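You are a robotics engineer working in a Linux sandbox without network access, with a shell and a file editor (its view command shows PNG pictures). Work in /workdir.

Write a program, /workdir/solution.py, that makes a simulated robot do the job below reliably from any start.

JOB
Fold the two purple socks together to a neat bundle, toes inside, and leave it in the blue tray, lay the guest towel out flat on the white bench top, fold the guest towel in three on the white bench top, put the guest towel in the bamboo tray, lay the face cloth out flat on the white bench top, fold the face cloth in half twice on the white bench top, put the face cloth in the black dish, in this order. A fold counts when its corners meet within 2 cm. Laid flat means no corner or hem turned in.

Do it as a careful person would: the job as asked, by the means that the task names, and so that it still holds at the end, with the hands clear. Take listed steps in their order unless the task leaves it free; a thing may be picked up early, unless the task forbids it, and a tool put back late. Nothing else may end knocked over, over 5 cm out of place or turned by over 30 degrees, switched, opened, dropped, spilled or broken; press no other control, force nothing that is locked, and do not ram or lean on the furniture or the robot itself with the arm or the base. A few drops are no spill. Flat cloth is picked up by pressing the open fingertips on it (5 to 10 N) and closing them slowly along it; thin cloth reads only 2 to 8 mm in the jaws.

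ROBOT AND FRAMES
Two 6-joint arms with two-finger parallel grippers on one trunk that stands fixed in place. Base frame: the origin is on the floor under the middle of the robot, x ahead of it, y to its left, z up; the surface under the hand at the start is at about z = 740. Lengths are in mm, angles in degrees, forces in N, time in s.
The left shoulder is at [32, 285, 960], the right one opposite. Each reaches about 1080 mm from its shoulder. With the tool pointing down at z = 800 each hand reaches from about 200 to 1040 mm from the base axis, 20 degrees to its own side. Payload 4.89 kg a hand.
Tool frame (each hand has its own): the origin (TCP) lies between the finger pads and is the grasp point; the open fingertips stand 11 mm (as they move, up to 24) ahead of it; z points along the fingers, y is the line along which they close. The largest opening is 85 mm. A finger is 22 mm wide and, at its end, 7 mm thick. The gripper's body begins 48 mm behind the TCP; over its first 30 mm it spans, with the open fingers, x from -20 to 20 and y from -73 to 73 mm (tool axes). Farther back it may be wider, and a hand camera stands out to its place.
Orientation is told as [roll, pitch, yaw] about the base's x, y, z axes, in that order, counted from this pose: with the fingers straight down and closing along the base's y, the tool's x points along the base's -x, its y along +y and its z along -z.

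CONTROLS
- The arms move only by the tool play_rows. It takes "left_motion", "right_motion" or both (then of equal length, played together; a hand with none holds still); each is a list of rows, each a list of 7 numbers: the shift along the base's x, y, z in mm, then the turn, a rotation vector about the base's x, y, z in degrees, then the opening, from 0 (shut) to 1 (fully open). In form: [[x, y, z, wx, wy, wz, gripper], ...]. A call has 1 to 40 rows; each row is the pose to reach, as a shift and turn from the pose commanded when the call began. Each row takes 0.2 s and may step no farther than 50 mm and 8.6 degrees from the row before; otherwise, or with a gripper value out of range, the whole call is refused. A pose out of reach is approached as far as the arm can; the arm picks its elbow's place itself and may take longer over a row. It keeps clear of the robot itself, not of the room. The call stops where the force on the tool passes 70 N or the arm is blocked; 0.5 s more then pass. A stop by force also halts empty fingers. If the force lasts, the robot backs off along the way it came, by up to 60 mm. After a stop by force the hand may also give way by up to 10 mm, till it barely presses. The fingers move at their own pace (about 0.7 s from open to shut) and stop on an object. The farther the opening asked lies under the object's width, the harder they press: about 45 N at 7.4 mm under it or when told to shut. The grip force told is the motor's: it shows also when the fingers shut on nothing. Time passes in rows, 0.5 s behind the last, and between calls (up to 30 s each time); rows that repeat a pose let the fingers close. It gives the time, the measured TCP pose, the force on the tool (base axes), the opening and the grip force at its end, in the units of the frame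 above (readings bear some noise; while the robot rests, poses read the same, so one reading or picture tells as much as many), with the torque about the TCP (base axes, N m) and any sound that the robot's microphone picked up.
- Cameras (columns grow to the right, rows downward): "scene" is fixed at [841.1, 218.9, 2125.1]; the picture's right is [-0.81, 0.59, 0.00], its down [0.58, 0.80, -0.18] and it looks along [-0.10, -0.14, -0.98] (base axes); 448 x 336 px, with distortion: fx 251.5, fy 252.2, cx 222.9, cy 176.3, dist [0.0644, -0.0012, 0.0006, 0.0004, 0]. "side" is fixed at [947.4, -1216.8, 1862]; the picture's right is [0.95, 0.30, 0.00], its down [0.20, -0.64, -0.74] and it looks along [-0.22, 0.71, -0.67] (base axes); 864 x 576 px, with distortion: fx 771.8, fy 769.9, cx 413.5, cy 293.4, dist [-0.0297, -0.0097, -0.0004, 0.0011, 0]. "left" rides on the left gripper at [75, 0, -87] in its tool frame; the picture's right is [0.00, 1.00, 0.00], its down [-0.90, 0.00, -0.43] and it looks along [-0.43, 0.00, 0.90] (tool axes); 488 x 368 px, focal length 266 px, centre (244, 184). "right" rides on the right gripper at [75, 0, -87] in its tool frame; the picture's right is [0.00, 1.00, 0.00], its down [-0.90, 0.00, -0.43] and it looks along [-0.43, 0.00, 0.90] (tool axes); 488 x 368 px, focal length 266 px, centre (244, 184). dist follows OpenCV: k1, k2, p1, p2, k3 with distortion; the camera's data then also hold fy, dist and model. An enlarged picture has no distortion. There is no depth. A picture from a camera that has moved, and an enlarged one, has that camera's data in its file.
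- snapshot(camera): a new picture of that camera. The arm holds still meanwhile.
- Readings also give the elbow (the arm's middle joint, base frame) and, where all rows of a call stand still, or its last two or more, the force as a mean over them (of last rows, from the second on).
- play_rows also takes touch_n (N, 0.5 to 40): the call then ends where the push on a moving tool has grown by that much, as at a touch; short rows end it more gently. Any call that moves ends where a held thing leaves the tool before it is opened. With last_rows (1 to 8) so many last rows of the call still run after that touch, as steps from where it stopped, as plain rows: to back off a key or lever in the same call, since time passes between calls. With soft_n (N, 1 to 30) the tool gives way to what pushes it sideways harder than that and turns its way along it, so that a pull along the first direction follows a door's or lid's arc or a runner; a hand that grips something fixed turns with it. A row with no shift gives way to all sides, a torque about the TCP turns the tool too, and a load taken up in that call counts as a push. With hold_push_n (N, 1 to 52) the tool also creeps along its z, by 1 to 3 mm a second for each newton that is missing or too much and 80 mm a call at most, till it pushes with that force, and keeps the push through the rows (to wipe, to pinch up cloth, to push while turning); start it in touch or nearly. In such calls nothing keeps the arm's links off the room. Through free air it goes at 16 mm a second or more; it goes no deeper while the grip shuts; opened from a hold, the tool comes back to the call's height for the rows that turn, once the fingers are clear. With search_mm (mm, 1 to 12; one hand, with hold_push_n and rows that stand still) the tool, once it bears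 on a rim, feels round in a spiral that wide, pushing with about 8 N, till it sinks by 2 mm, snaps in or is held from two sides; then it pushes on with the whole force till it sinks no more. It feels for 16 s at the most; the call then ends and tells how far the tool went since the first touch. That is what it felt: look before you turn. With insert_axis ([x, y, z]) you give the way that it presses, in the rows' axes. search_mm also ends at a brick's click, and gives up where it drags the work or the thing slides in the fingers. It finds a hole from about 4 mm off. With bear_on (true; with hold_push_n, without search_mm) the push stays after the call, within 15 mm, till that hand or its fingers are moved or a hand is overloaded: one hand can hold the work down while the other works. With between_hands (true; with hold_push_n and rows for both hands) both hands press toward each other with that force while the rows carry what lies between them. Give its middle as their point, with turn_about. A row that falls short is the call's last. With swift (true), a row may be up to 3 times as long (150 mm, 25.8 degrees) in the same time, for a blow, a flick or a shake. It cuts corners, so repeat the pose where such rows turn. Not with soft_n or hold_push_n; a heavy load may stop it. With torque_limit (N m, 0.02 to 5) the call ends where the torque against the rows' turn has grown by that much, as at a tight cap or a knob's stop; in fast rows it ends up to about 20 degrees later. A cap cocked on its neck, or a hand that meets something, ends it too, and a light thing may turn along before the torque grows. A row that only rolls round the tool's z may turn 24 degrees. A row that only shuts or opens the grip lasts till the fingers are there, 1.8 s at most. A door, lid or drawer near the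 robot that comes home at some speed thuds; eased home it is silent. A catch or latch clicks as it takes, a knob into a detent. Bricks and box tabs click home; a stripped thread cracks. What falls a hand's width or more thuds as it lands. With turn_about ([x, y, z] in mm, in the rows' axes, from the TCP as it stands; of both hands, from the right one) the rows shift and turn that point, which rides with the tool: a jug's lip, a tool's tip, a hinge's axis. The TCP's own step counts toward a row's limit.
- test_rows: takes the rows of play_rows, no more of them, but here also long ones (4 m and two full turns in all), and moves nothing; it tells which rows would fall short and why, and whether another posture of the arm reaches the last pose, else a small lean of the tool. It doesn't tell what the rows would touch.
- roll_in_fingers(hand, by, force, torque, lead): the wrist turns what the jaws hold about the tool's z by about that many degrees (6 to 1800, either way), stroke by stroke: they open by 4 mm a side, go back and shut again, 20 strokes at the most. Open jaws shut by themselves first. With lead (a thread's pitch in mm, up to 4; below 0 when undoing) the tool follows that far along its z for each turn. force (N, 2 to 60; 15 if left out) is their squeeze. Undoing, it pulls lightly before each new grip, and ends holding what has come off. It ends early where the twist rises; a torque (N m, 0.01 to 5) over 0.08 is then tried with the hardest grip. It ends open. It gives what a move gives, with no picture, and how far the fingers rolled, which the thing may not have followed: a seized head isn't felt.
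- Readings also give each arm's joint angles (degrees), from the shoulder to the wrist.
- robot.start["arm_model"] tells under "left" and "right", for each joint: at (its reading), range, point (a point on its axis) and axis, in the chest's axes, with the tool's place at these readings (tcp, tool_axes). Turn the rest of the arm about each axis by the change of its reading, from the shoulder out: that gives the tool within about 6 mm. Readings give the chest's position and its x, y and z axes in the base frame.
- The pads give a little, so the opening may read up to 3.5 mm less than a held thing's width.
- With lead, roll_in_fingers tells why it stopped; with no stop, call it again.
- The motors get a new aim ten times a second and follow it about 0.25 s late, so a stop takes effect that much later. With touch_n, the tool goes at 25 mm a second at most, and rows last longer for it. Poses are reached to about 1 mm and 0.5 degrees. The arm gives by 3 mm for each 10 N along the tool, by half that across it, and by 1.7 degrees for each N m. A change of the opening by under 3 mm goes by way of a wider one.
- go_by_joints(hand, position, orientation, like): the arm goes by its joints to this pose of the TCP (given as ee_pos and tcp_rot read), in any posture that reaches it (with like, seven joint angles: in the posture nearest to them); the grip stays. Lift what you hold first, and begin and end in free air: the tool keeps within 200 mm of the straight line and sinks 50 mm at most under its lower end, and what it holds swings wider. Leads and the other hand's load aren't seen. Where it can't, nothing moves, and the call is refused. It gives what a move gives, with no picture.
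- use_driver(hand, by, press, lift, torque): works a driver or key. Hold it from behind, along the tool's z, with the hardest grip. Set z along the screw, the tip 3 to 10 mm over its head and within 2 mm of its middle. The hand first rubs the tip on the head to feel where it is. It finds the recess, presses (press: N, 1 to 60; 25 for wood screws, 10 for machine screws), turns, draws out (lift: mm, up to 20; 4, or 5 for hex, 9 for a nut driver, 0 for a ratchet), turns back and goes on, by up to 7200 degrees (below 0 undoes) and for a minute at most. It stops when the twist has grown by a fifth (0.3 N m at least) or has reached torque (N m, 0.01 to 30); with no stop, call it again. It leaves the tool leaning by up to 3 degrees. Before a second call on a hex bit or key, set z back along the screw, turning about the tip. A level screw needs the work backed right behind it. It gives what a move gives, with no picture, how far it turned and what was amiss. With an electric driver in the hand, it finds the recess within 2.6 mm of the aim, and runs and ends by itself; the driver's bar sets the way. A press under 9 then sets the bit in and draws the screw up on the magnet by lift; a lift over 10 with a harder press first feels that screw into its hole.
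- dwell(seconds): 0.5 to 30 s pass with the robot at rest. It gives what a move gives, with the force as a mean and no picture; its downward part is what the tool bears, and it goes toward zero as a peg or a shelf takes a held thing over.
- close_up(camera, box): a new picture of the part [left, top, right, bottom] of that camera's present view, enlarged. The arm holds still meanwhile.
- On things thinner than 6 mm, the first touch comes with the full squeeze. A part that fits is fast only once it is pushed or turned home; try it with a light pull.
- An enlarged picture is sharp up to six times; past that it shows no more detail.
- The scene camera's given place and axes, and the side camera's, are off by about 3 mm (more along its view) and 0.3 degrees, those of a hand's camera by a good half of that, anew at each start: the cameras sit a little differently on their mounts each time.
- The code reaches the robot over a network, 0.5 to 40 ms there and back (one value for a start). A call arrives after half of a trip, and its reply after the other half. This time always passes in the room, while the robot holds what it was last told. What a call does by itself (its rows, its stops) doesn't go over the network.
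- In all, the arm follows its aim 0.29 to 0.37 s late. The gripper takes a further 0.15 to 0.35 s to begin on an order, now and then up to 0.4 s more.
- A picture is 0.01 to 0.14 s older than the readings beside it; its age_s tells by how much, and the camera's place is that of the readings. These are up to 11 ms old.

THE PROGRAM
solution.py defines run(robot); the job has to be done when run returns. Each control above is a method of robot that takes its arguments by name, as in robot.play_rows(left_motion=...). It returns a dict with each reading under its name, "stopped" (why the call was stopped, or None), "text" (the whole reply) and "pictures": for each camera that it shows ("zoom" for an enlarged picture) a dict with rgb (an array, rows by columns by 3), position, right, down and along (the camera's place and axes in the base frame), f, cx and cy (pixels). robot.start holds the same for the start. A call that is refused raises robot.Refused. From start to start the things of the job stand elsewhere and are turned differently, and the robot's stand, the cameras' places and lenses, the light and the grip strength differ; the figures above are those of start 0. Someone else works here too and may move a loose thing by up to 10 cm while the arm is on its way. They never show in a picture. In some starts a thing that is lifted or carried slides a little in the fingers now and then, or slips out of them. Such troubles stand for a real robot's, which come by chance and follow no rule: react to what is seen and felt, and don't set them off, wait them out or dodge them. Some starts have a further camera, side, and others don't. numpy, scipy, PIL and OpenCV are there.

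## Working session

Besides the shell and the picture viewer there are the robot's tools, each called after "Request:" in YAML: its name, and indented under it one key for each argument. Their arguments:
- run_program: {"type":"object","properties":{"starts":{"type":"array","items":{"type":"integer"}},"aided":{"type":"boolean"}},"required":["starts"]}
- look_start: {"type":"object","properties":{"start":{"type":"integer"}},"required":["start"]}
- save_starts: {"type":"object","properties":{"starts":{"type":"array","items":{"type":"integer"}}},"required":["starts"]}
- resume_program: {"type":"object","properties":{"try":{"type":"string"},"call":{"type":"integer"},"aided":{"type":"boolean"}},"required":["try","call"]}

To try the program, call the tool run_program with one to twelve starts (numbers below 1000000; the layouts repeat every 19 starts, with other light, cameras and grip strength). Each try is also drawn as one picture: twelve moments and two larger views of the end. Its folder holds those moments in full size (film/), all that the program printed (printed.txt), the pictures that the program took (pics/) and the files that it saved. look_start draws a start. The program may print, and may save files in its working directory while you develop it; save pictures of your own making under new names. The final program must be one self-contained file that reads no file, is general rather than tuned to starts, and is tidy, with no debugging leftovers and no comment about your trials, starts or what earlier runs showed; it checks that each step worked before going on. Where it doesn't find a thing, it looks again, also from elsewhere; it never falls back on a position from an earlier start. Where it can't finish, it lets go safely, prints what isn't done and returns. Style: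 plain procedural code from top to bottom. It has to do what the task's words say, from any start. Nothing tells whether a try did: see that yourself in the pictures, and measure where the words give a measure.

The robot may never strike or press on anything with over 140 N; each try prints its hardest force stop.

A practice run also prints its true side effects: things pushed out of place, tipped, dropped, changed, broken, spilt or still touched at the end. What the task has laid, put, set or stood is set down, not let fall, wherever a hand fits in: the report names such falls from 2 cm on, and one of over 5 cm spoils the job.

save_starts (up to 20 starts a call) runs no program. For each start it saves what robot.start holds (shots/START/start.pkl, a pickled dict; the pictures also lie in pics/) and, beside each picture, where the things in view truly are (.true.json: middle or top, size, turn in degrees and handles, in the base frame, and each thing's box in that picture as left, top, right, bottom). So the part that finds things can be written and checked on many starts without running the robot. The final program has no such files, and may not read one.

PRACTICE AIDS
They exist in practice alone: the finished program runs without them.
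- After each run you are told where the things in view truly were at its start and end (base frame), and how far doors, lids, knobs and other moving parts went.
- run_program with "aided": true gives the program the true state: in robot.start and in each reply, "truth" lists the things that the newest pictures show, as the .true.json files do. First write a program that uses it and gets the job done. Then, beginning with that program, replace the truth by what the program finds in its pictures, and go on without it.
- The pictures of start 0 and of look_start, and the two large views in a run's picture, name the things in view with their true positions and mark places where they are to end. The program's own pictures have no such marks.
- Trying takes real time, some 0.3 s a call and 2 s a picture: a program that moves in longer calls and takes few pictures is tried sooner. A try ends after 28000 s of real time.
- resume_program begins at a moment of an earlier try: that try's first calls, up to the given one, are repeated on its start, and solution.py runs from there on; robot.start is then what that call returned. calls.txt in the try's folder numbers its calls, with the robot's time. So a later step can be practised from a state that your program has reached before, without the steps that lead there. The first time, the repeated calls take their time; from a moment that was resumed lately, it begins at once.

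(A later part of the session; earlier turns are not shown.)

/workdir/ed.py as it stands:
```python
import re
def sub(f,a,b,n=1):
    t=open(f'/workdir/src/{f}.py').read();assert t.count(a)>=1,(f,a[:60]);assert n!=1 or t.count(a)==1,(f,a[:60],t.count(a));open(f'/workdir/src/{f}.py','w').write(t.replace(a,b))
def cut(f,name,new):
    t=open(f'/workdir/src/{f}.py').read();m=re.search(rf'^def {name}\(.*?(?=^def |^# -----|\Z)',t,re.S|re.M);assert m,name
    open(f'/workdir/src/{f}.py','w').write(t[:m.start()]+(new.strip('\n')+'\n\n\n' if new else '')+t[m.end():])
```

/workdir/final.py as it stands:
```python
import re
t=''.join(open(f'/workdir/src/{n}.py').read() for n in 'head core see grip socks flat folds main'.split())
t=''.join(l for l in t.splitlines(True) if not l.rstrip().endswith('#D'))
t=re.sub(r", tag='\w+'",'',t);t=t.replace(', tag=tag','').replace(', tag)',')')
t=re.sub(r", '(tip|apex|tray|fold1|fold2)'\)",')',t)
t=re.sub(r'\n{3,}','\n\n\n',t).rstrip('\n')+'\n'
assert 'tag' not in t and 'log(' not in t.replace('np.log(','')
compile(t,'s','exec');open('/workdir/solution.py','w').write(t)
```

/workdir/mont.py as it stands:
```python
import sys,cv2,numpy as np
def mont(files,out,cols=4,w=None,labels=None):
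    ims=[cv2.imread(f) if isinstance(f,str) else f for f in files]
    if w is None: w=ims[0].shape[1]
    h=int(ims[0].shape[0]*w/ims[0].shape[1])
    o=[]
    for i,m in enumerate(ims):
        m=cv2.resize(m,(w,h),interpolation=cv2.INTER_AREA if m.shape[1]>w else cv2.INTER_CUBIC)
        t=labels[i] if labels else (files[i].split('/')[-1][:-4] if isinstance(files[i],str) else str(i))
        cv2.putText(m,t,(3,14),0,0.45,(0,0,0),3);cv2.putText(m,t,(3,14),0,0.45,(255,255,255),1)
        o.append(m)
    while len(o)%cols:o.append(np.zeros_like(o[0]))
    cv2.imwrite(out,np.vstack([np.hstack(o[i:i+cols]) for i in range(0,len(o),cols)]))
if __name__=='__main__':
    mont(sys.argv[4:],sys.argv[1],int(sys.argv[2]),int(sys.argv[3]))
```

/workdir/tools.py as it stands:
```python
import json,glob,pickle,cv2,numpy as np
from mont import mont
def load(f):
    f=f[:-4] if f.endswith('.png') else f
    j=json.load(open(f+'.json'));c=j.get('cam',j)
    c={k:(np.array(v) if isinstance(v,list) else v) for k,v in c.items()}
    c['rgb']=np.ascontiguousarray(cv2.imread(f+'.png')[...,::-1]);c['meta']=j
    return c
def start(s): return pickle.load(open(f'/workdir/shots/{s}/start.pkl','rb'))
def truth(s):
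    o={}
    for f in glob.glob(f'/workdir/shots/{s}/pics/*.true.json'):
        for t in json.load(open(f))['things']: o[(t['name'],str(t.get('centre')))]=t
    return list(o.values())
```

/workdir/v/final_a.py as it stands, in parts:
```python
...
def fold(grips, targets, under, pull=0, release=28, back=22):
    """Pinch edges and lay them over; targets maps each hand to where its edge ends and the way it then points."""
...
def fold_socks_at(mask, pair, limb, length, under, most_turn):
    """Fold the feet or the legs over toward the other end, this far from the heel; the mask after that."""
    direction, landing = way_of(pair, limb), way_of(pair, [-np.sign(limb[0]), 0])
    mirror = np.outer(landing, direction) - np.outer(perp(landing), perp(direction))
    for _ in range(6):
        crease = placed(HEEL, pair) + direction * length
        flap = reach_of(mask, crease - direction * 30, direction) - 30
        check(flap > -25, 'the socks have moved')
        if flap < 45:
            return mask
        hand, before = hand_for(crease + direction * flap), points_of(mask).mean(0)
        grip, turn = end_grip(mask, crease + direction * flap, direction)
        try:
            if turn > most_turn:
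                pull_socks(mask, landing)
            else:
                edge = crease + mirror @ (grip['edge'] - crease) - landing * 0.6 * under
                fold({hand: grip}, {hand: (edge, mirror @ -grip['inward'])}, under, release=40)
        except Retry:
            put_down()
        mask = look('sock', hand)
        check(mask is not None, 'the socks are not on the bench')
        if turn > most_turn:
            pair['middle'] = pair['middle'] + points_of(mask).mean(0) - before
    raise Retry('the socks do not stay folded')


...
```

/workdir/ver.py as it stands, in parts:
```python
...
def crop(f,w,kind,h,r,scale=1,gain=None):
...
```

View /workdir/v/019_b.png

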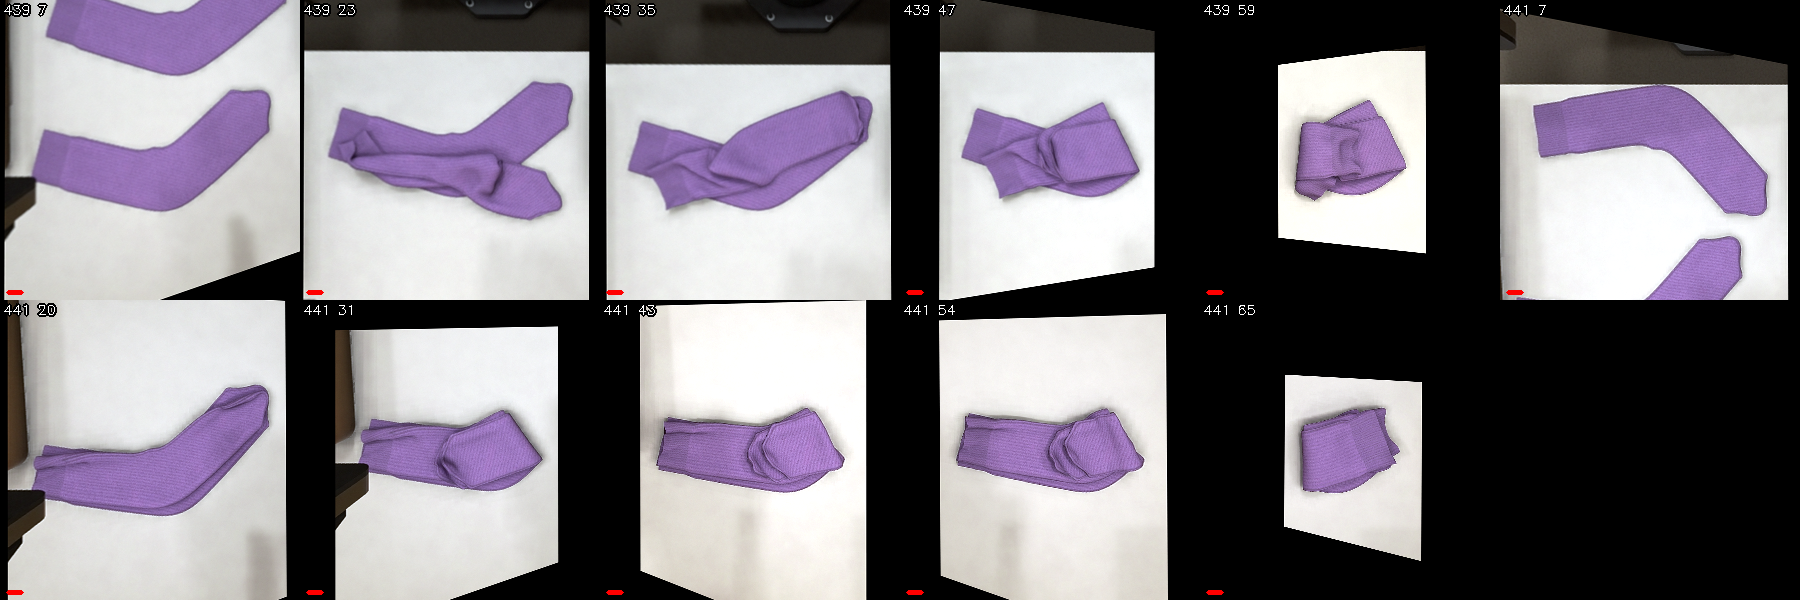

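```bash
cd /workdir && python - <<'EOF'
from ed import *
sub('socks',"""                fold({hand: grip}, {hand: (edge,""","""                # Moving ahead as it opens, the hand keeps the stiff ends from tipping back.
                fold({hand: grip}, {hand: (edge,""")
EOF
python final.py && cp solution.py v/final_b.py && diff v/final_a.py solution.py; awk 'length>140' solution.py; timeout 550 python d7.py 0 1 3 2>&1 | tail; md5sum solution.py
```

```text
15c15
< TIME_LIMIT = 3000
---
> TIME_LIMIT = 3500
645c645
< def let_go(outward, opening=28, rise=1):
---
> def let_go(outward, opening=28, rise=1, ahead=0):
650c650
<         opened = tip_pose(tip[:2], tip[2] + max(0, 0.3 * force(hand)[2]) + 1, now[3], now[4:6], opening)
---
>         opened = tip_pose(tip[:2] + unit(way) * ahead, tip[2] + max(0, 0.3 * force(hand)[2]) + 1, now[3], now[4:6], opening)
697c697
< def fold(grips, targets, under, pull=0, release=28, back=22):
---
> def fold(grips, targets, under, pull=0, release=28, back=22, ahead=0):
715c715
<     let_go({hand: targets[hand][1] * 38 for hand in grips}, release)
---
>     let_go({hand: targets[hand][1] * 38 for hand in grips}, release, ahead=ahead)
874c874,875
<                 fold({hand: grip}, {hand: (edge, mirror @ -grip['inward'])}, under, release=40)
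---
>                 # Moving ahead as it opens, the hand keeps the stiff ends from tipping back.
>                 fold({hand: grip}, {hand: (edge, mirror @ -grip['inward'])}, under, release=40, ahead=18)
1199c1200,1201
<     return box_of(measure('towel', near.mean(0) + along * 70, (139, 284), (10, 14), 10))
---
>     third = norm(np.mean(far - near, 0)) / 2 + 1
>     return box_of(measure('towel', near.mean(0) + along * 70, (third, 284), (7.5, 14), 10))
1211c1213
<     fold({'left': edge_grip(left, inward, 0, 2)}, {'left': (right + inward * 4 - perp(inward) * 4, inward)}, 22, release=45, back=30)
---
>     fold({'left': edge_grip(left, inward, 0, 2)}, {'left': (right - inward - perp(inward) * 4, inward)}, 22, release=45, back=30)
mode 1
Done.
sim s 507 calls 251
mode 3
Done.
sim s 710 calls 346
c8ea0309264352c01fbd6d4a6cb1d356  solution.py
```

Request:
run_program:
  starts: [507,508,509,510,511,512,513,514,515,516,517,518]

```text
start 507: the program ran to its end; ended at 1180 s after 513 calls; force stops 0; side effects: none; picture: runs/020_start507/film.png
truly, at the start (base frame, mm): sock tray top [689.0, 521.0, 745.0], turned -87.0 degrees; purple sock middle [717.0, -2.0, 742.0]; purple sock middle [928.0, 7.0, 742.0]; guest towel middle [782.0, -427.0, 777.0]; white bench top top [938.0, 33.0, 740.0], turned -90.0 degrees; bath tray top [931.0, 438.0, 745.0], turned -93.0 degrees; face cloth middle [899.0, -416.0, 767.0]; cloth dish top [708.0, 313.0, 745.0], turned -90.0 degrees; black dish middle [708.0, 313.0, 751.0], turned -90.0 degrees; brown laundry basket middle [818.0, -372.0, 772.0], turned -92.0 degrees
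truly, at the end (base frame, mm): sock tray top [689.0, 521.0, 745.0], turned -87.0 degrees; purple sock middle [690.0, 525.0, 761.0]; purple sock middle [683.0, 527.0, 759.0]; guest towel middle [930.0, 444.0, 754.0]; white bench top top [938.0, 33.0, 740.0], turned -90.0 degrees; bath tray top [931.0, 438.0, 745.0], turned -93.0 degrees; face cloth middle [712.0, 313.0, 757.0]; cloth dish top [708.0, 313.0, 745.0], turned -90.0 degrees; black dish middle [708.0, 313.0, 751.0], turned -90.0 degrees; brown laundry basket middle [818.0, -372.0, 772.0], turned -92.0 degrees; blue tray middle [689.0, 521.0, 756.0], turned -87.0 degrees; bamboo tray middle [931.0, 438.0, 753.0], turned -93.0 degrees; room door lever middle [399.0, 672.0, 1021.0], turned to -0.0 degrees (shut 0.0, open 40.0)
truly, parts that move: room door lever turns from 0 (shut) to 40 (open) degrees: -0 at the start, -0 to -0 on the way, -0 at the end
Trying again: the next corner does not show
Trying again: the next corner does not show
Trying again: the next corner does not show
Trying again: a hem is turned back or falls short
Done.

start 508: the program ran to its end; ended at 896 s after 397 calls; force stops 0; side effects: none; picture: runs/020_start508/film.png
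truly, at the start (base frame, mm): sock tray top [698.0, 507.0, 745.0], turned -87.0 degrees; purple sock middle [878.0, 13.0, 742.0]; purple sock middle [718.0, -3.0, 743.0]; guest towel middle [749.0, -432.0, 777.0]; white bench top top [938.0, 33.0, 740.0], turned -90.0 degrees; bath tray top [943.0, 436.0, 745.0], turned -92.0 degrees; face cloth middle [867.0, -425.0, 767.0]; cloth dish top [708.0, 313.0, 745.0], turned -90.0 degrees; brown laundry basket middle [787.0, -377.0, 772.0], turned -94.0 degrees; black dish middle [708.0, 313.0, 751.0], turned -90.0 degrees
truly, at the end (base frame, mm): sock tray top [698.0, 507.0, 745.0], turned -87.0 degrees; purple sock middle [688.0, 503.0, 762.0]; purple sock middle [691.0, 505.0, 761.0]; guest towel middle [943.0, 437.0, 754.0]; white bench top top [938.0, 33.0, 740.0], turned -90.0 degrees; bath tray top [943.0, 436.0, 745.0], turned -92.0 degrees; face cloth middle [707.0, 308.0, 757.0]; cloth dish top [708.0, 313.0, 745.0], turned -90.0 degrees; black dish middle [708.0, 313.0, 751.0], turned -90.0 degrees; brown laundry basket middle [787.0, -377.0, 772.0], turned -94.0 degrees; blue tray middle [698.0, 507.0, 756.0], turned -87.0 degrees; bamboo tray middle [943.0, 436.0, 753.0], turned -92.0 degrees; room door lever middle [399.0, 672.0, 1021.0], turned to -0.0 degrees (shut 0.0, open 40.0)
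truly, parts that move: room door lever turns from 0 (shut) to 40 (open) degrees: -0 at the start, -0 to -0 on the way, -0 at the end
Trying again: the next corner does not show
Trying again: the cloth slipped or the arm was stopped
Trying again: the next corner does not show
Trying again: the fingers felt nothing
Done.

start 509: the program ran to its end; ended at 930 s after 404 calls; force stops 0; side effects: none; picture: runs/020_start509/film.png
truly, at the start (base frame, mm): sock tray top [715.0, 532.0, 745.0], turned -90.0 degrees; purple sock middle [669.0, -15.0, 742.0]; purple sock middle [928.0, -6.0, 742.0]; guest towel middle [753.0, -437.0, 777.0]; white bench top top [938.0, 33.0, 740.0], turned -90.0 degrees; bath tray top [938.0, 401.0, 745.0], turned -94.0 degrees; face cloth middle [869.0, -415.0, 767.0]; cloth dish top [708.0, 313.0, 745.0], turned -90.0 degrees; brown laundry basket middle [784.0, -378.0, 772.0], turned -86.0 degrees; black dish middle [708.0, 313.0, 751.0], turned -90.0 degrees
truly, at the end (base frame, mm): sock tray top [715.0, 532.0, 745.0], turned -90.0 degrees; purple sock middle [702.0, 518.0, 763.0]; purple sock middle [702.0, 519.0, 761.0]; guest towel middle [947.0, 406.0, 754.0]; white bench top top [938.0, 33.0, 740.0], turned -90.0 degrees; bath tray top [938.0, 401.0, 745.0], turned -94.0 degrees; face cloth middle [714.0, 314.0, 758.0]; cloth dish top [708.0, 313.0, 745.0], turned -90.0 degrees; black dish middle [708.0, 313.0, 751.0], turned -90.0 degrees; brown laundry basket middle [784.0, -378.0, 772.0], turned -86.0 degrees; blue tray middle [715.0, 532.0, 756.0], turned -90.0 degrees; bamboo tray middle [938.0, 401.0, 753.0], turned -94.0 degrees; room door lever middle [399.0, 672.0, 1021.0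], turned to -0.0 degrees (shut 0.0, open 40.0)
truly, parts that move: room door lever turns from 0 (shut) to 40 (open) degrees: -0 at the start, -0 to -0 on the way, -0 at the end
Trying again: the next corner does not show
Trying again: the cloth slipped
Trying again: the cloth slipped or the arm was stopped
Done.

start 510: the program ran to its end; ended at 626 s after 264 calls; force stops 0; side effects: none; picture: runs/020_start510/film.png
truly, at the start (base frame, mm): sock tray top [722.0, 517.0, 745.0], turned -86.0 degrees; purple sock middle [927.0, 9.0, 742.0]; purple sock middle [718.0, -11.0, 742.0]; guest towel middle [846.0, -449.0, 777.0]; white bench top top [938.0, 33.0, 740.0], turned -90.0 degrees; bath tray top [947.0, 399.0, 745.0], turned -88.0 degrees; face cloth middle [963.0, -436.0, 767.0]; cloth dish top [708.0, 313.0, 745.0], turned -90.0 degrees; black dish middle [708.0, 313.0, 751.0], turned -90.0 degrees
truly, at the end (base frame, mm): sock tray top [722.0, 517.0, 745.0], turned -86.0 degrees; purple sock middle [716.0, 516.0, 758.0]; purple sock middle [727.0, 517.0, 761.0]; guest towel middle [948.0, 406.0, 754.0]; white bench top top [938.0, 33.0, 740.0], turned -90.0 degrees; bath tray top [947.0, 399.0, 745.0], turned -88.0 degrees; face cloth middle [712.0, 311.0, 758.0]; cloth dish top [708.0, 313.0, 745.0], turned -90.0 degrees; black dish middle [708.0, 313.0, 751.0], turned -90.0 degrees; blue tray middle [722.0, 517.0, 756.0], turned -86.0 degrees; brown laundry basket middle [881.0, -393.0, 772.0], turned -91.0 degrees; bamboo tray middle [947.0, 399.0, 753.0], turned -88.0 degrees; room door lever middle [399.0, 672.0, 1021.0], turned to -0.0 degrees (shut 0.0, open 40.0)
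truly, parts that move: room door lever turns from 0 (shut) to 40 (open) degrees: -0 at the start, -0 to -0 on the way, -0 at the end
Done.

start 511: the program ran to its end; ended at 963 s after 404 calls; force stops 0; side effects: none; picture: runs/020_start511/film.png
truly, at the start (base frame, mm): sock tray top [708.0, 508.0, 745.0], turned -90.0 degrees; purple sock middle [880.0, -2.0, 742.0]; purple sock middle [717.0, 21.0, 743.0]; guest towel middle [773.0, -430.0, 777.0]; white bench top top [938.0, 33.0, 740.0], turned -90.0 degrees; bath tray top [945.0, 425.0, 745.0], turned -88.0 degrees; face cloth middle [889.0, -412.0, 767.0]; cloth dish top [710.0, 314.0, 745.0], turned -90.0 degrees; black dish middle [710.0, 314.0, 751.0], turned -90.0 degrees; brown laundry basket middle [805.0, -372.0, 772.0], turned -88.0 degrees
truly, at the end (base frame, mm): sock tray top [708.0, 508.0, 745.0], turned -90.0 degrees; purple sock middle [719.0, 488.0, 763.0]; purple sock middle [723.0, 490.0, 762.0]; guest towel middle [950.0, 431.0, 755.0]; white bench top top [938.0, 33.0, 740.0], turned -90.0 degrees; bath tray top [945.0, 425.0, 745.0], turned -88.0 degrees; face cloth middle [715.0, 316.0, 758.0]; cloth dish top [710.0, 314.0, 745.0], turned -90.0 degrees; black dish middle [710.0, 314.0, 751.0], turned -90.0 degrees; brown laundry basket middle [805.0, -373.0, 772.0], turned -88.0 degrees; blue tray middle [708.0, 508.0, 756.0], turned -90.0 degrees; bamboo tray middle [945.0, 425.0, 753.0], turned -88.0 degrees; room door lever middle [399.0, 672.0, 1021.0], turned to -0.0 degrees (shut 0.0, open 40.0)
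truly, parts that move: room door lever turns from 0 (shut) to 40 (open) degrees: -0 at the start, -0 to -0 on the way, -0 at the end
Trying again: the next corner does not show
Done.

start 512: the program ran to its end; ended at 649 s after 279 calls; force stops 0; side effects: none; picture: runs/020_start512/film.png
truly, at the start (base frame, mm): sock tray top [709.0, 518.0, 745.0], turned -99.0 degrees; purple sock middle [669.0, 4.0, 742.0]; purple sock middle [928.0, 5.0, 742.0]; guest towel middle [744.0, -442.0, 777.0]; white bench top top [938.0, 33.0, 740.0], turned -90.0 degrees; bath tray top [936.0, 402.0, 745.0], turned -92.0 degrees; face cloth middle [860.0, -422.0, 767.0]; cloth dish top [708.0, 313.0, 745.0], turned -90.0 degrees; brown laundry basket middle [775.0, -384.0, 772.0], turned -87.0 degrees; black dish middle [708.0, 313.0, 751.0], turned -90.0 degrees
truly, at the end (base frame, mm): sock tray top [709.0, 518.0, 745.0], turned -99.0 degrees; purple sock middle [696.0, 510.0, 763.0]; purple sock middle [712.0, 510.0, 760.0]; guest towel middle [947.0, 412.0, 754.0]; white bench top top [938.0, 33.0, 740.0], turned -90.0 degrees; bath tray top [936.0, 402.0, 745.0], turned -92.0 degrees; face cloth middle [713.0, 317.0, 758.0]; cloth dish top [708.0, 313.0, 745.0], turned -90.0 degrees; black dish middle [708.0, 313.0, 751.0], turned -90.0 degrees; brown laundry basket middle [775.0, -384.0, 772.0], turned -87.0 degrees; blue tray middle [709.0, 518.0, 756.0], turned -99.0 degrees; bamboo tray middle [936.0, 402.0, 753.0], turned -92.0 degrees; room door lever middle [399.0, 672.0, 1021.0], turned to -0.0 degrees (shut 0.0, open 40.0)
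truly, parts that move: room door lever turns from 0 (shut) to 40 (open) degrees: -0 at the start, -0 to -0 on the way, -0 at the end
Trying again: the fingers did not get the cloth
Done.

start 513: the program ran to its end; ended at 895 s after 384 calls; force stops 0; side effects: none; picture: runs/020_start513/film.png
truly, at the start (base frame, mm): sock tray top [717.0, 523.0, 745.0], turned -87.0 degrees; purple sock middle [669.0, -16.0, 742.0]; purple sock middle [927.0, -29.0, 742.0]; guest towel middle [737.0, -423.0, 777.0]; white bench top top [938.0, 33.0, 740.0], turned -90.0 degrees; bath tray top [941.0, 442.0, 745.0], turned -89.0 degrees; face cloth middle [853.0, -410.0, 767.0]; cloth dish top [708.0, 313.0, 745.0], turned -90.0 degrees; black dish middle [708.0, 313.0, 751.0], turned -90.0 degrees; brown laundry basket middle [771.0, -367.0, 772.0], turned -90.0 degrees
truly, at the end (base frame, mm): sock tray top [717.0, 523.0, 745.0], turned -87.0 degrees; purple sock middle [734.0, 526.0, 765.0]; purple sock middle [733.0, 525.0, 762.0]; guest towel middle [951.0, 444.0, 754.0]; white bench top top [938.0, 33.0, 740.0], turned -90.0 degrees; bath tray top [941.0, 442.0, 745.0], turned -89.0 degrees; face cloth middle [714.0, 317.0, 758.0]; cloth dish top [708.0, 313.0, 745.0], turned -90.0 degrees; black dish middle [708.0, 313.0, 751.0], turned -90.0 degrees; brown laundry basket middle [771.0, -367.0, 772.0], turned -90.0 degrees; blue tray middle [717.0, 523.0, 756.0], turned -87.0 degrees; bamboo tray middle [941.0, 442.0, 753.0], turned -89.0 degrees; room door lever middle [399.0, 672.0, 1021.0], turned to -0.0 degrees (shut 0.0, open 40.0)
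truly, parts that move: room door lever turns from 0 (shut) to 40 (open) degrees: -0 at the start, -0 to -0 on the way, -0 at the end
Trying again: no corner came to hand
Trying again: the fingers did not get the cloth
Trying again: the fingers did not get the cloth
Done.

start 514: the program ran to its end; ended at 855 s after 362 calls; force stops 0; side effects: none; picture: runs/020_start514/film.png
truly, at the start (base frame, mm): sock tray top [703.0, 524.0, 745.0], turned -86.0 degrees; purple sock middle [668.0, -38.0, 742.0]; purple sock middle [927.0, -12.0, 742.0]; guest towel middle [737.0, -440.0, 777.0]; white bench top top [938.0, 33.0, 740.0], turned -90.0 degrees; bath tray top [949.0, 407.0, 745.0], turned -86.0 degrees; face cloth middle [854.0, -431.0, 767.0]; cloth dish top [708.0, 313.0, 745.0], turned -90.0 degrees; black dish middle [708.0, 313.0, 751.0], turned -90.0 degrees; brown laundry basket middle [774.0, -385.0, 772.0], turned -93.0 degrees
truly, at the end (base frame, mm): sock tray top [703.0, 524.0, 745.0], turned -86.0 degrees; purple sock middle [718.0, 524.0, 763.0]; purple sock middle [716.0, 524.0, 761.0]; guest towel middle [950.0, 413.0, 754.0]; white bench top top [938.0, 33.0, 740.0], turned -90.0 degrees; bath tray top [949.0, 407.0, 745.0], turned -86.0 degrees; face cloth middle [710.0, 312.0, 758.0]; cloth dish top [708.0, 313.0, 745.0], turned -90.0 degrees; black dish middle [708.0, 313.0, 751.0], turned -90.0 degrees; brown laundry basket middle [774.0, -385.0, 772.0], turned -93.0 degrees; blue tray middle [703.0, 524.0, 756.0], turned -86.0 degrees; bamboo tray middle [949.0, 407.0, 753.0], turned -86.0 degrees; room door lever middle [399.0, 672.0, 1021.0], turned to -0.0 degrees (shut 0.0, open 40.0)
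truly, parts that move: room door lever turns from 0 (shut) to 40 (open) degrees: -0 at the start, -0 to -0 on the way, -0 at the end
Trying again: a hem is turned back or falls short
Trying again: the corners do not meet
Done.

start 515: the program ran to its end; ended at 751 s after 320 calls; force stops 0; side effects: none; picture: runs/020_start515/film.png
truly, at the start (base frame, mm): sock tray top [708.0, 523.0, 745.0], turned -92.0 degrees; purple sock middle [928.0, -9.0, 742.0]; purple sock middle [718.0, 14.0, 742.0]; guest towel middle [757.0, -446.0, 777.0]; white bench top top [938.0, 33.0, 740.0], turned -90.0 degrees; bath tray top [935.0, 418.0, 745.0], turned -87.0 degrees; face cloth middle [873.0, -430.0, 767.0]; cloth dish top [708.0, 313.0, 745.0], turned -90.0 degrees; black dish middle [708.0, 313.0, 751.0], turned -90.0 degrees; brown laundry basket middle [790.0, -389.0, 772.0], turned -89.0 degrees; blue tray middle [708.0, 523.0, 756.0], turned -92.0 degrees; bamboo tray middle [935.0, 418.0, 753.0], turned -87.0 degrees
truly, at the end (base frame, mm): sock tray top [708.0, 523.0, 745.0], turned -92.0 degrees; purple sock middle [679.0, 512.0, 760.0]; purple sock middle [684.0, 511.0, 762.0]; guest towel middle [939.0, 430.0, 755.0]; white bench top top [938.0, 33.0, 740.0], turned -90.0 degrees; bath tray top [935.0, 418.0, 745.0], turned -87.0 degrees; face cloth middle [713.0, 317.0, 758.0]; cloth dish top [708.0, 313.0, 745.0], turned -90.0 degrees; black dish middle [708.0, 313.0, 751.0], turned -90.0 degrees; brown laundry basket middle [790.0, -389.0, 772.0], turned -89.0 degrees; blue tray middle [708.0, 523.0, 756.0], turned -92.0 degrees; bamboo tray middle [935.0, 418.0, 753.0], turned -87.0 degrees; room door lever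 middle [399.0, 672.0, 1021.0], turned to -0.0 degrees (shut 0.0, open 40.0)
truly, parts that move: room door lever turns from 0 (shut) to 40 (open) degrees: -0 at the start, -0 to -0 on the way, -0 at the end
Trying again: the cloth slipped
Done.

start 516: the program ran to its end; ended at 563 s after 246 calls; force stops 0; side effects: none; picture: runs/020_start516/film.png
truly, at the start (base frame, mm): sock tray top [698.0, 516.0, 745.0], turned -89.0 degrees; purple sock middle [717.0, -13.0, 742.0]; purple sock middle [878.0, -21.0, 743.0]; guest towel middle [808.0, -447.0, 777.0]; white bench top top [938.0, 33.0, 740.0], turned -90.0 degrees; bath tray top [937.0, 427.0, 745.0], turned -87.0 degrees; face cloth middle [925.0, -433.0, 767.0]; cloth dish top [708.0, 313.0, 745.0], turned -90.0 degrees; black dish middle [708.0, 313.0, 751.0], turned -90.0 degrees; brown laundry basket middle [842.0, -391.0, 772.0], turned -90.0 degrees
truly, at the end (base frame, mm): sock tray top [698.0, 516.0, 745.0], turned -89.0 degrees; purple sock middle [697.0, 504.0, 759.0]; purple sock middle [696.0, 504.0, 760.0]; guest towel middle [931.0, 428.0, 754.0]; white bench top top [938.0, 33.0, 740.0], turned -90.0 degrees; bath tray top [937.0, 427.0, 745.0], turned -87.0 degrees; face cloth middle [710.0, 313.0, 758.0]; cloth dish top [708.0, 313.0, 745.0], turned -90.0 degrees; black dish middle [708.0, 313.0, 751.0], turned -90.0 degrees; brown laundry basket middle [842.0, -391.0, 772.0], turned -90.0 degrees; blue tray middle [698.0, 516.0, 756.0], turned -89.0 degrees; bamboo tray middle [937.0, 427.0, 753.0], turned -87.0 degrees; room door lever middle [399.0, 672.0, 1021.0], turned to -0.0 degrees (shut 0.0, open 40.0)
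truly, parts that move: room door lever turns from 0 (shut) to 40 (open) degrees: -0 at the start, -0 to -0 on the way, -0 at the end
Done.

start 517: the program ran to its end; ended at 608 s after 263 calls; force stops 0; side effects: none; picture: runs/020_start517/film.png
truly, at the start (base frame, mm): sock tray top [698.0, 517.0, 745.0], turned -84.0 degrees; purple sock middle [927.0, -27.0, 742.0]; purple sock middle [669.0, 11.0, 742.0]; guest towel middle [751.0, -444.0, 777.0]; white bench top top [938.0, 33.0, 740.0], turned -90.0 degrees; bath tray top [940.0, 401.0, 745.0], turned -88.0 degrees; face cloth middle [867.0, -424.0, 767.0]; cloth dish top [708.0, 313.0, 745.0], turned -90.0 degrees; brown laundry basket middle [782.0, -386.0, 772.0], turned -87.0 degrees; black dish middle [708.0, 313.0, 751.0], turned -90.0 degrees
truly, at the end (base frame, mm): sock tray top [698.0, 517.0, 745.0], turned -84.0 degrees; purple sock middle [686.0, 510.0, 761.0]; purple sock middle [679.0, 511.0, 760.0]; guest towel middle [931.0, 400.0, 754.0]; white bench top top [938.0, 33.0, 740.0], turned -90.0 degrees; bath tray top [940.0, 401.0, 745.0], turned -88.0 degrees; face cloth middle [712.0, 315.0, 758.0]; cloth dish top [708.0, 313.0, 745.0], turned -90.0 degrees; black dish middle [708.0, 313.0, 751.0], turned -90.0 degrees; brown laundry basket middle [781.0, -387.0, 772.0], turned -87.0 degrees; blue tray middle [698.0, 517.0, 756.0], turned -84.0 degrees; bamboo tray middle [940.0, 401.0, 753.0], turned -88.0 degrees; room door lever middle [399.0, 672.0, 1021.0], turned to -0.0 degrees (shut 0.0, open 40.0)
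truly, parts that move: room door lever turns from 0 (shut) to 40 (open) degrees: -0 at the start, -0 to -0 on the way, -0 at the end
Trying again: the cloth slipped or the arm was stopped
Done.

start 518: the program ran to its end; ended at 791 s after 346 calls; force stops 0; side effects: none; picture: runs/020_start518/film.png
truly, at the start (base frame, mm): sock tray top [718.0, 524.0, 745.0], turned -89.0 degrees; purple sock middle [928.0, -23.0, 742.0]; purple sock middle [717.0, -6.0, 742.0]; guest towel middle [738.0, -444.0, 777.0]; white bench top top [938.0, 33.0, 740.0], turned -90.0 degrees; bath tray top [933.0, 409.0, 745.0], turned -93.0 degrees; face cloth middle [855.0, -431.0, 767.0]; cloth dish top [708.0, 313.0, 745.0], turned -90.0 degrees; brown laundry basket middle [772.0, -388.0, 772.0], turned -90.0 degrees; black dish middle [708.0, 313.0, 751.0], turned -90.0 degrees
truly, at the end (base frame, mm): sock tray top [718.0, 524.0, 745.0], turned -89.0 degrees; purple sock middle [711.0, 510.0, 760.0]; purple sock middle [713.0, 510.0, 762.0]; guest towel middle [943.0, 419.0, 754.0]; white bench top top [938.0, 33.0, 740.0], turned -90.0 degrees; bath tray top [933.0, 409.0, 745.0], turned -93.0 degrees; face cloth middle [711.0, 317.0, 758.0]; cloth dish top [708.0, 313.0, 745.0], turned -90.0 degrees; black dish middle [708.0, 313.0, 751.0], turned -90.0 degrees; brown laundry basket middle [772.0, -388.0, 772.0], turned -90.0 degrees; blue tray middle [718.0, 524.0, 756.0], turned -89.0 degrees; bamboo tray middle [933.0, 409.0, 753.0], turned -93.0 degrees; room door lever middle [399.0, 672.0, 1021.0], turned to -0.0 degrees (shut 0.0, open 40.0)
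truly, parts that move: room door lever turns from 0 (shut) to 40 (open) degrees: -0 at the start, -0 to -0 on the way, -0 at the end
Trying again: the cloth slipped or the arm was stopped
Trying again: the cloth slipped or the arm was stopped
Done.
```

```bash
cd /workdir && for d in runs/020_*; do cp -r $d/pics keep/$(basename $d); done; ls keep | tail -12
```

```text
020_start507
020_start508
020_start509
020_start510
020_start511
020_start512
020_start513
020_start514
020_start515
020_start516
020_start517
020_start518
```

```bash
cd /workdir && timeout 550 python ver.py 020 507 518 > /tmp/o.txt; grep -v "sock pic" /tmp/o.txt | sed 's/box.*area/area/; s/\.\([] ]\)/\1/g' | cut -d' ' -f1- | awk '{k=$1" "$2; $1="";$2=""; if(k!=p){printf "\n%s:\n",k;p=k}; printf "%s;",$0}'; python - <<'EOF'
from ver import *
R=pickle.load(open('/tmp/R020.pkl','rb'))
for kind,H,RR in(('towel',(2,6,10),(235,165,165)),('cloth',(2,6,12),(155,155,90))):
    ims=[];L=[]
    for s in R:
        for i in range(3):ims.append(crop(R[s][1][kind][i],R[s][0],kind,H[i],RR[i],140/RR[i])[0]);L.append(str(s))
    mont(ims,f'v/020_{kind}_stages.png',6,280,L)
for n in ('socks','towel_tray','cloth_tray'):
    im=cv2.imread(f'v/020_{n}.png');cv2.imwrite(f'v/020_{n}_s.png',cv2.resize(im,(1600,1200),interpolation=cv2.INTER_AREA))
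EOF
```

```text
towel flat:
  507 [421 424 282 282] area% 100.5 edges 0;  508 [421 420 280 278] area% 99.5 edges 0;  509 [419 419 280 277] area% 98.8 edges 0;  510 [420 421 280 277] area% 99.6 edges 0;  511 [418 419 281 277] area% 98.5 edges 0;  512 [418 421 280 277] area% 98.8 edges 0;  513 [419 419 281 274] area% 98.2 edges 0;  514 [420 422 282 279] area% 99.9 edges 0;  515 [420 418 280 275] area% 98.7 edges 0;  516 [419 420 281 279] area% 99.3 edges 0;  517 [420 421 281 276] area% 98.9 edges 0;  518 [416 416 278 274] area% 97.3 edges 0;
towel fold1:
  507 [279 279 288 280] area% 66.8 edges 0;  508 [281 283 286 277] area% 67.1 edges 0;  509 [280 282 285 277] area% 66.8 edges 0;  510 [277 280 286 277] area% 66.5 edges 0;  511 [275 280 284 275] area% 65.6 edges 0;  512 [273 270 283 275] area% 63.8 edges 0;  513 [278 279 284 275] area% 65.9 edges 0;  514 [279 281 287 279] area% 67.0 edges 0;  515 [272 277 286 276] area% 65.5 edges 0;  516 [270 281 285 276] area% 65.4 edges 0;  517 [278 284 283 276] area% 66.5 edges 0;  518 [277 269 281 273] area% 64.5 edges 0;
towel fold2:
  507 [138 145 282 286] area% 33.5 edges 13;  508 [146 143 280 288] area% 34.3 edges 0;  509 [145 142 279 288] area% 34.1 edges 0;  510 [138 143 284 286] area% 33.8 edges 0;  511 [142 144 280 288] area% 34.2 edges 0;  512 [143 136 279 292] area% 33.1 edges 11;  513 [140 145 277 287] area% 33.2 edges 0;  514 [141 145 281 285] area% 34.3 edges 1;  515 [138 138 280 289] area% 32.5 edges 0;  516 [140 143 282 289] area% 34.0 edges 0;  517 [141 144 281 286] area% 33.8 edges 0;  518 [146 134 283 288] area% 33.2 edges 0;
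towel tray:
  507 [139 138 284 284] area% 33.2 edges 0;  508 [143 141 283 281] area% 34.0 edges 0;  509 [136 141 281 281] area% 32.9 edges 0;  510 [139 140 282 281] area% 32.8 edges 0;  511 [138 142 281 282] area% 33.2 edges 0;  512 [143 136 280 284] area% 32.7 edges 8;  513 [138 141 278 280] area% 32.6 edges 0;  514 [141 143 282 282] area% 33.3 edges 0;  515 [140 135 280 283] area% 32.1 edges 0;  516 [136 143 282 284] area% 33.0 edges 0;  517 [141 142 282 283] area% 33.5 edges 0;  518 [142 135 280 279] area% 32.3 edges 0;
cloth flat:
  507 [271 270 272 270] area% 99.6 edges 0;  508 [268 270 271 266] area% 97.4 edges 0;  509 [270 269 270 268] area% 98.4 edges 0;  510 [269 269 270 269] area% 99.0 edges 0;  511 [269 271 270 267] area% 98.4 edges 0;  512 [267 268 268 268] area% 98.3 edges 0;  513 [269 269 269 263] area% 97.1 edges 0;  514 [270 271 271 269] area% 99.6 edges 2;  515 [269 269 270 266] area% 98.2 edges 0;  516 [269 269 270 266] area% 97.8 edges 0;  517 [270 268 269 269] area% 98.6 edges 0;  518 [268 264 267 264] area% 96.4 edges 0;
cloth fold1:
  507 [136 136 271 273] area% 49.8 edges 0;  508 [135 136 274 272] area% 49.7 edges 0;  509 [135 133 271 273] area% 49.7 edges 0;  510 [135 135 273 274] area% 49.6 edges 0;  511 [138 136 273 273] area% 50.1 edges 0;  512 [135 133 270 271] area% 49.3 edges 0;  513 [133 134 273 271] area% 49.3 edges 0;  514 [136 134 270 277] area% 49.9 edges 0;  515 [135 134 269 271] area% 49.3 edges 0;  516 [132 134 266 273] area% 48.6 edges 2;  517 [136 135 273 274] area% 49.9 edges 0;  518 [134 134 269 269] area% 48.9 edges 0;
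cloth fold2:
  507 [143 138 142 139] area% 26.6 edges 0;  508 [138 137 138 136] area% 25.4 edges 1;  509 [135 136 140 135] area% 25.1 edges 0;  510 [136 140 141 135] area% 25.7 edges 0;  511 [140 137 142 137] area% 25.8 edges 0;  512 [135 136 136 136] area% 25.1 edges 0;  513 [133 133 139 133] area% 24.6 edges 0;  514 [140 137 141 138] area% 26.3 edges 0;  515 [140 137 142 136] area% 26.0 edges 3;  516 [138 136 137 136] area% 25.4 edges 0;  517 [140 134 140 139] area% 25.7 edges 0;  518 [138 134 134 134] area% 24.7 edges 0;
cloth tray:
  507 [143 138 144 137] area% 26.5 edges 0;  508 [141 138 141 135] area% 25.7 edges 0;  509 [141 138 141 137] area% 25.6 edges 7;  510 [139 140 146 138] area% 26.4 edges 0;  511 [145 138 143 137] area% 26.4 edges 11;  512 [142 135 138 133] area% 25.3 edges 0;  513 [137 137 141 134] area% 25.2 edges 0;  514 [148 139 142 139] area% 26.9 edges 0;  515 [145 138 142 138] area% 26.4 edges 0;  516 [147 139 140 137] area% 26.2 edges 0;  517 [142 137 144 139] area% 26.5 edges 0;  518 [143 136 137 133] area% 25.2 edges 0;
```

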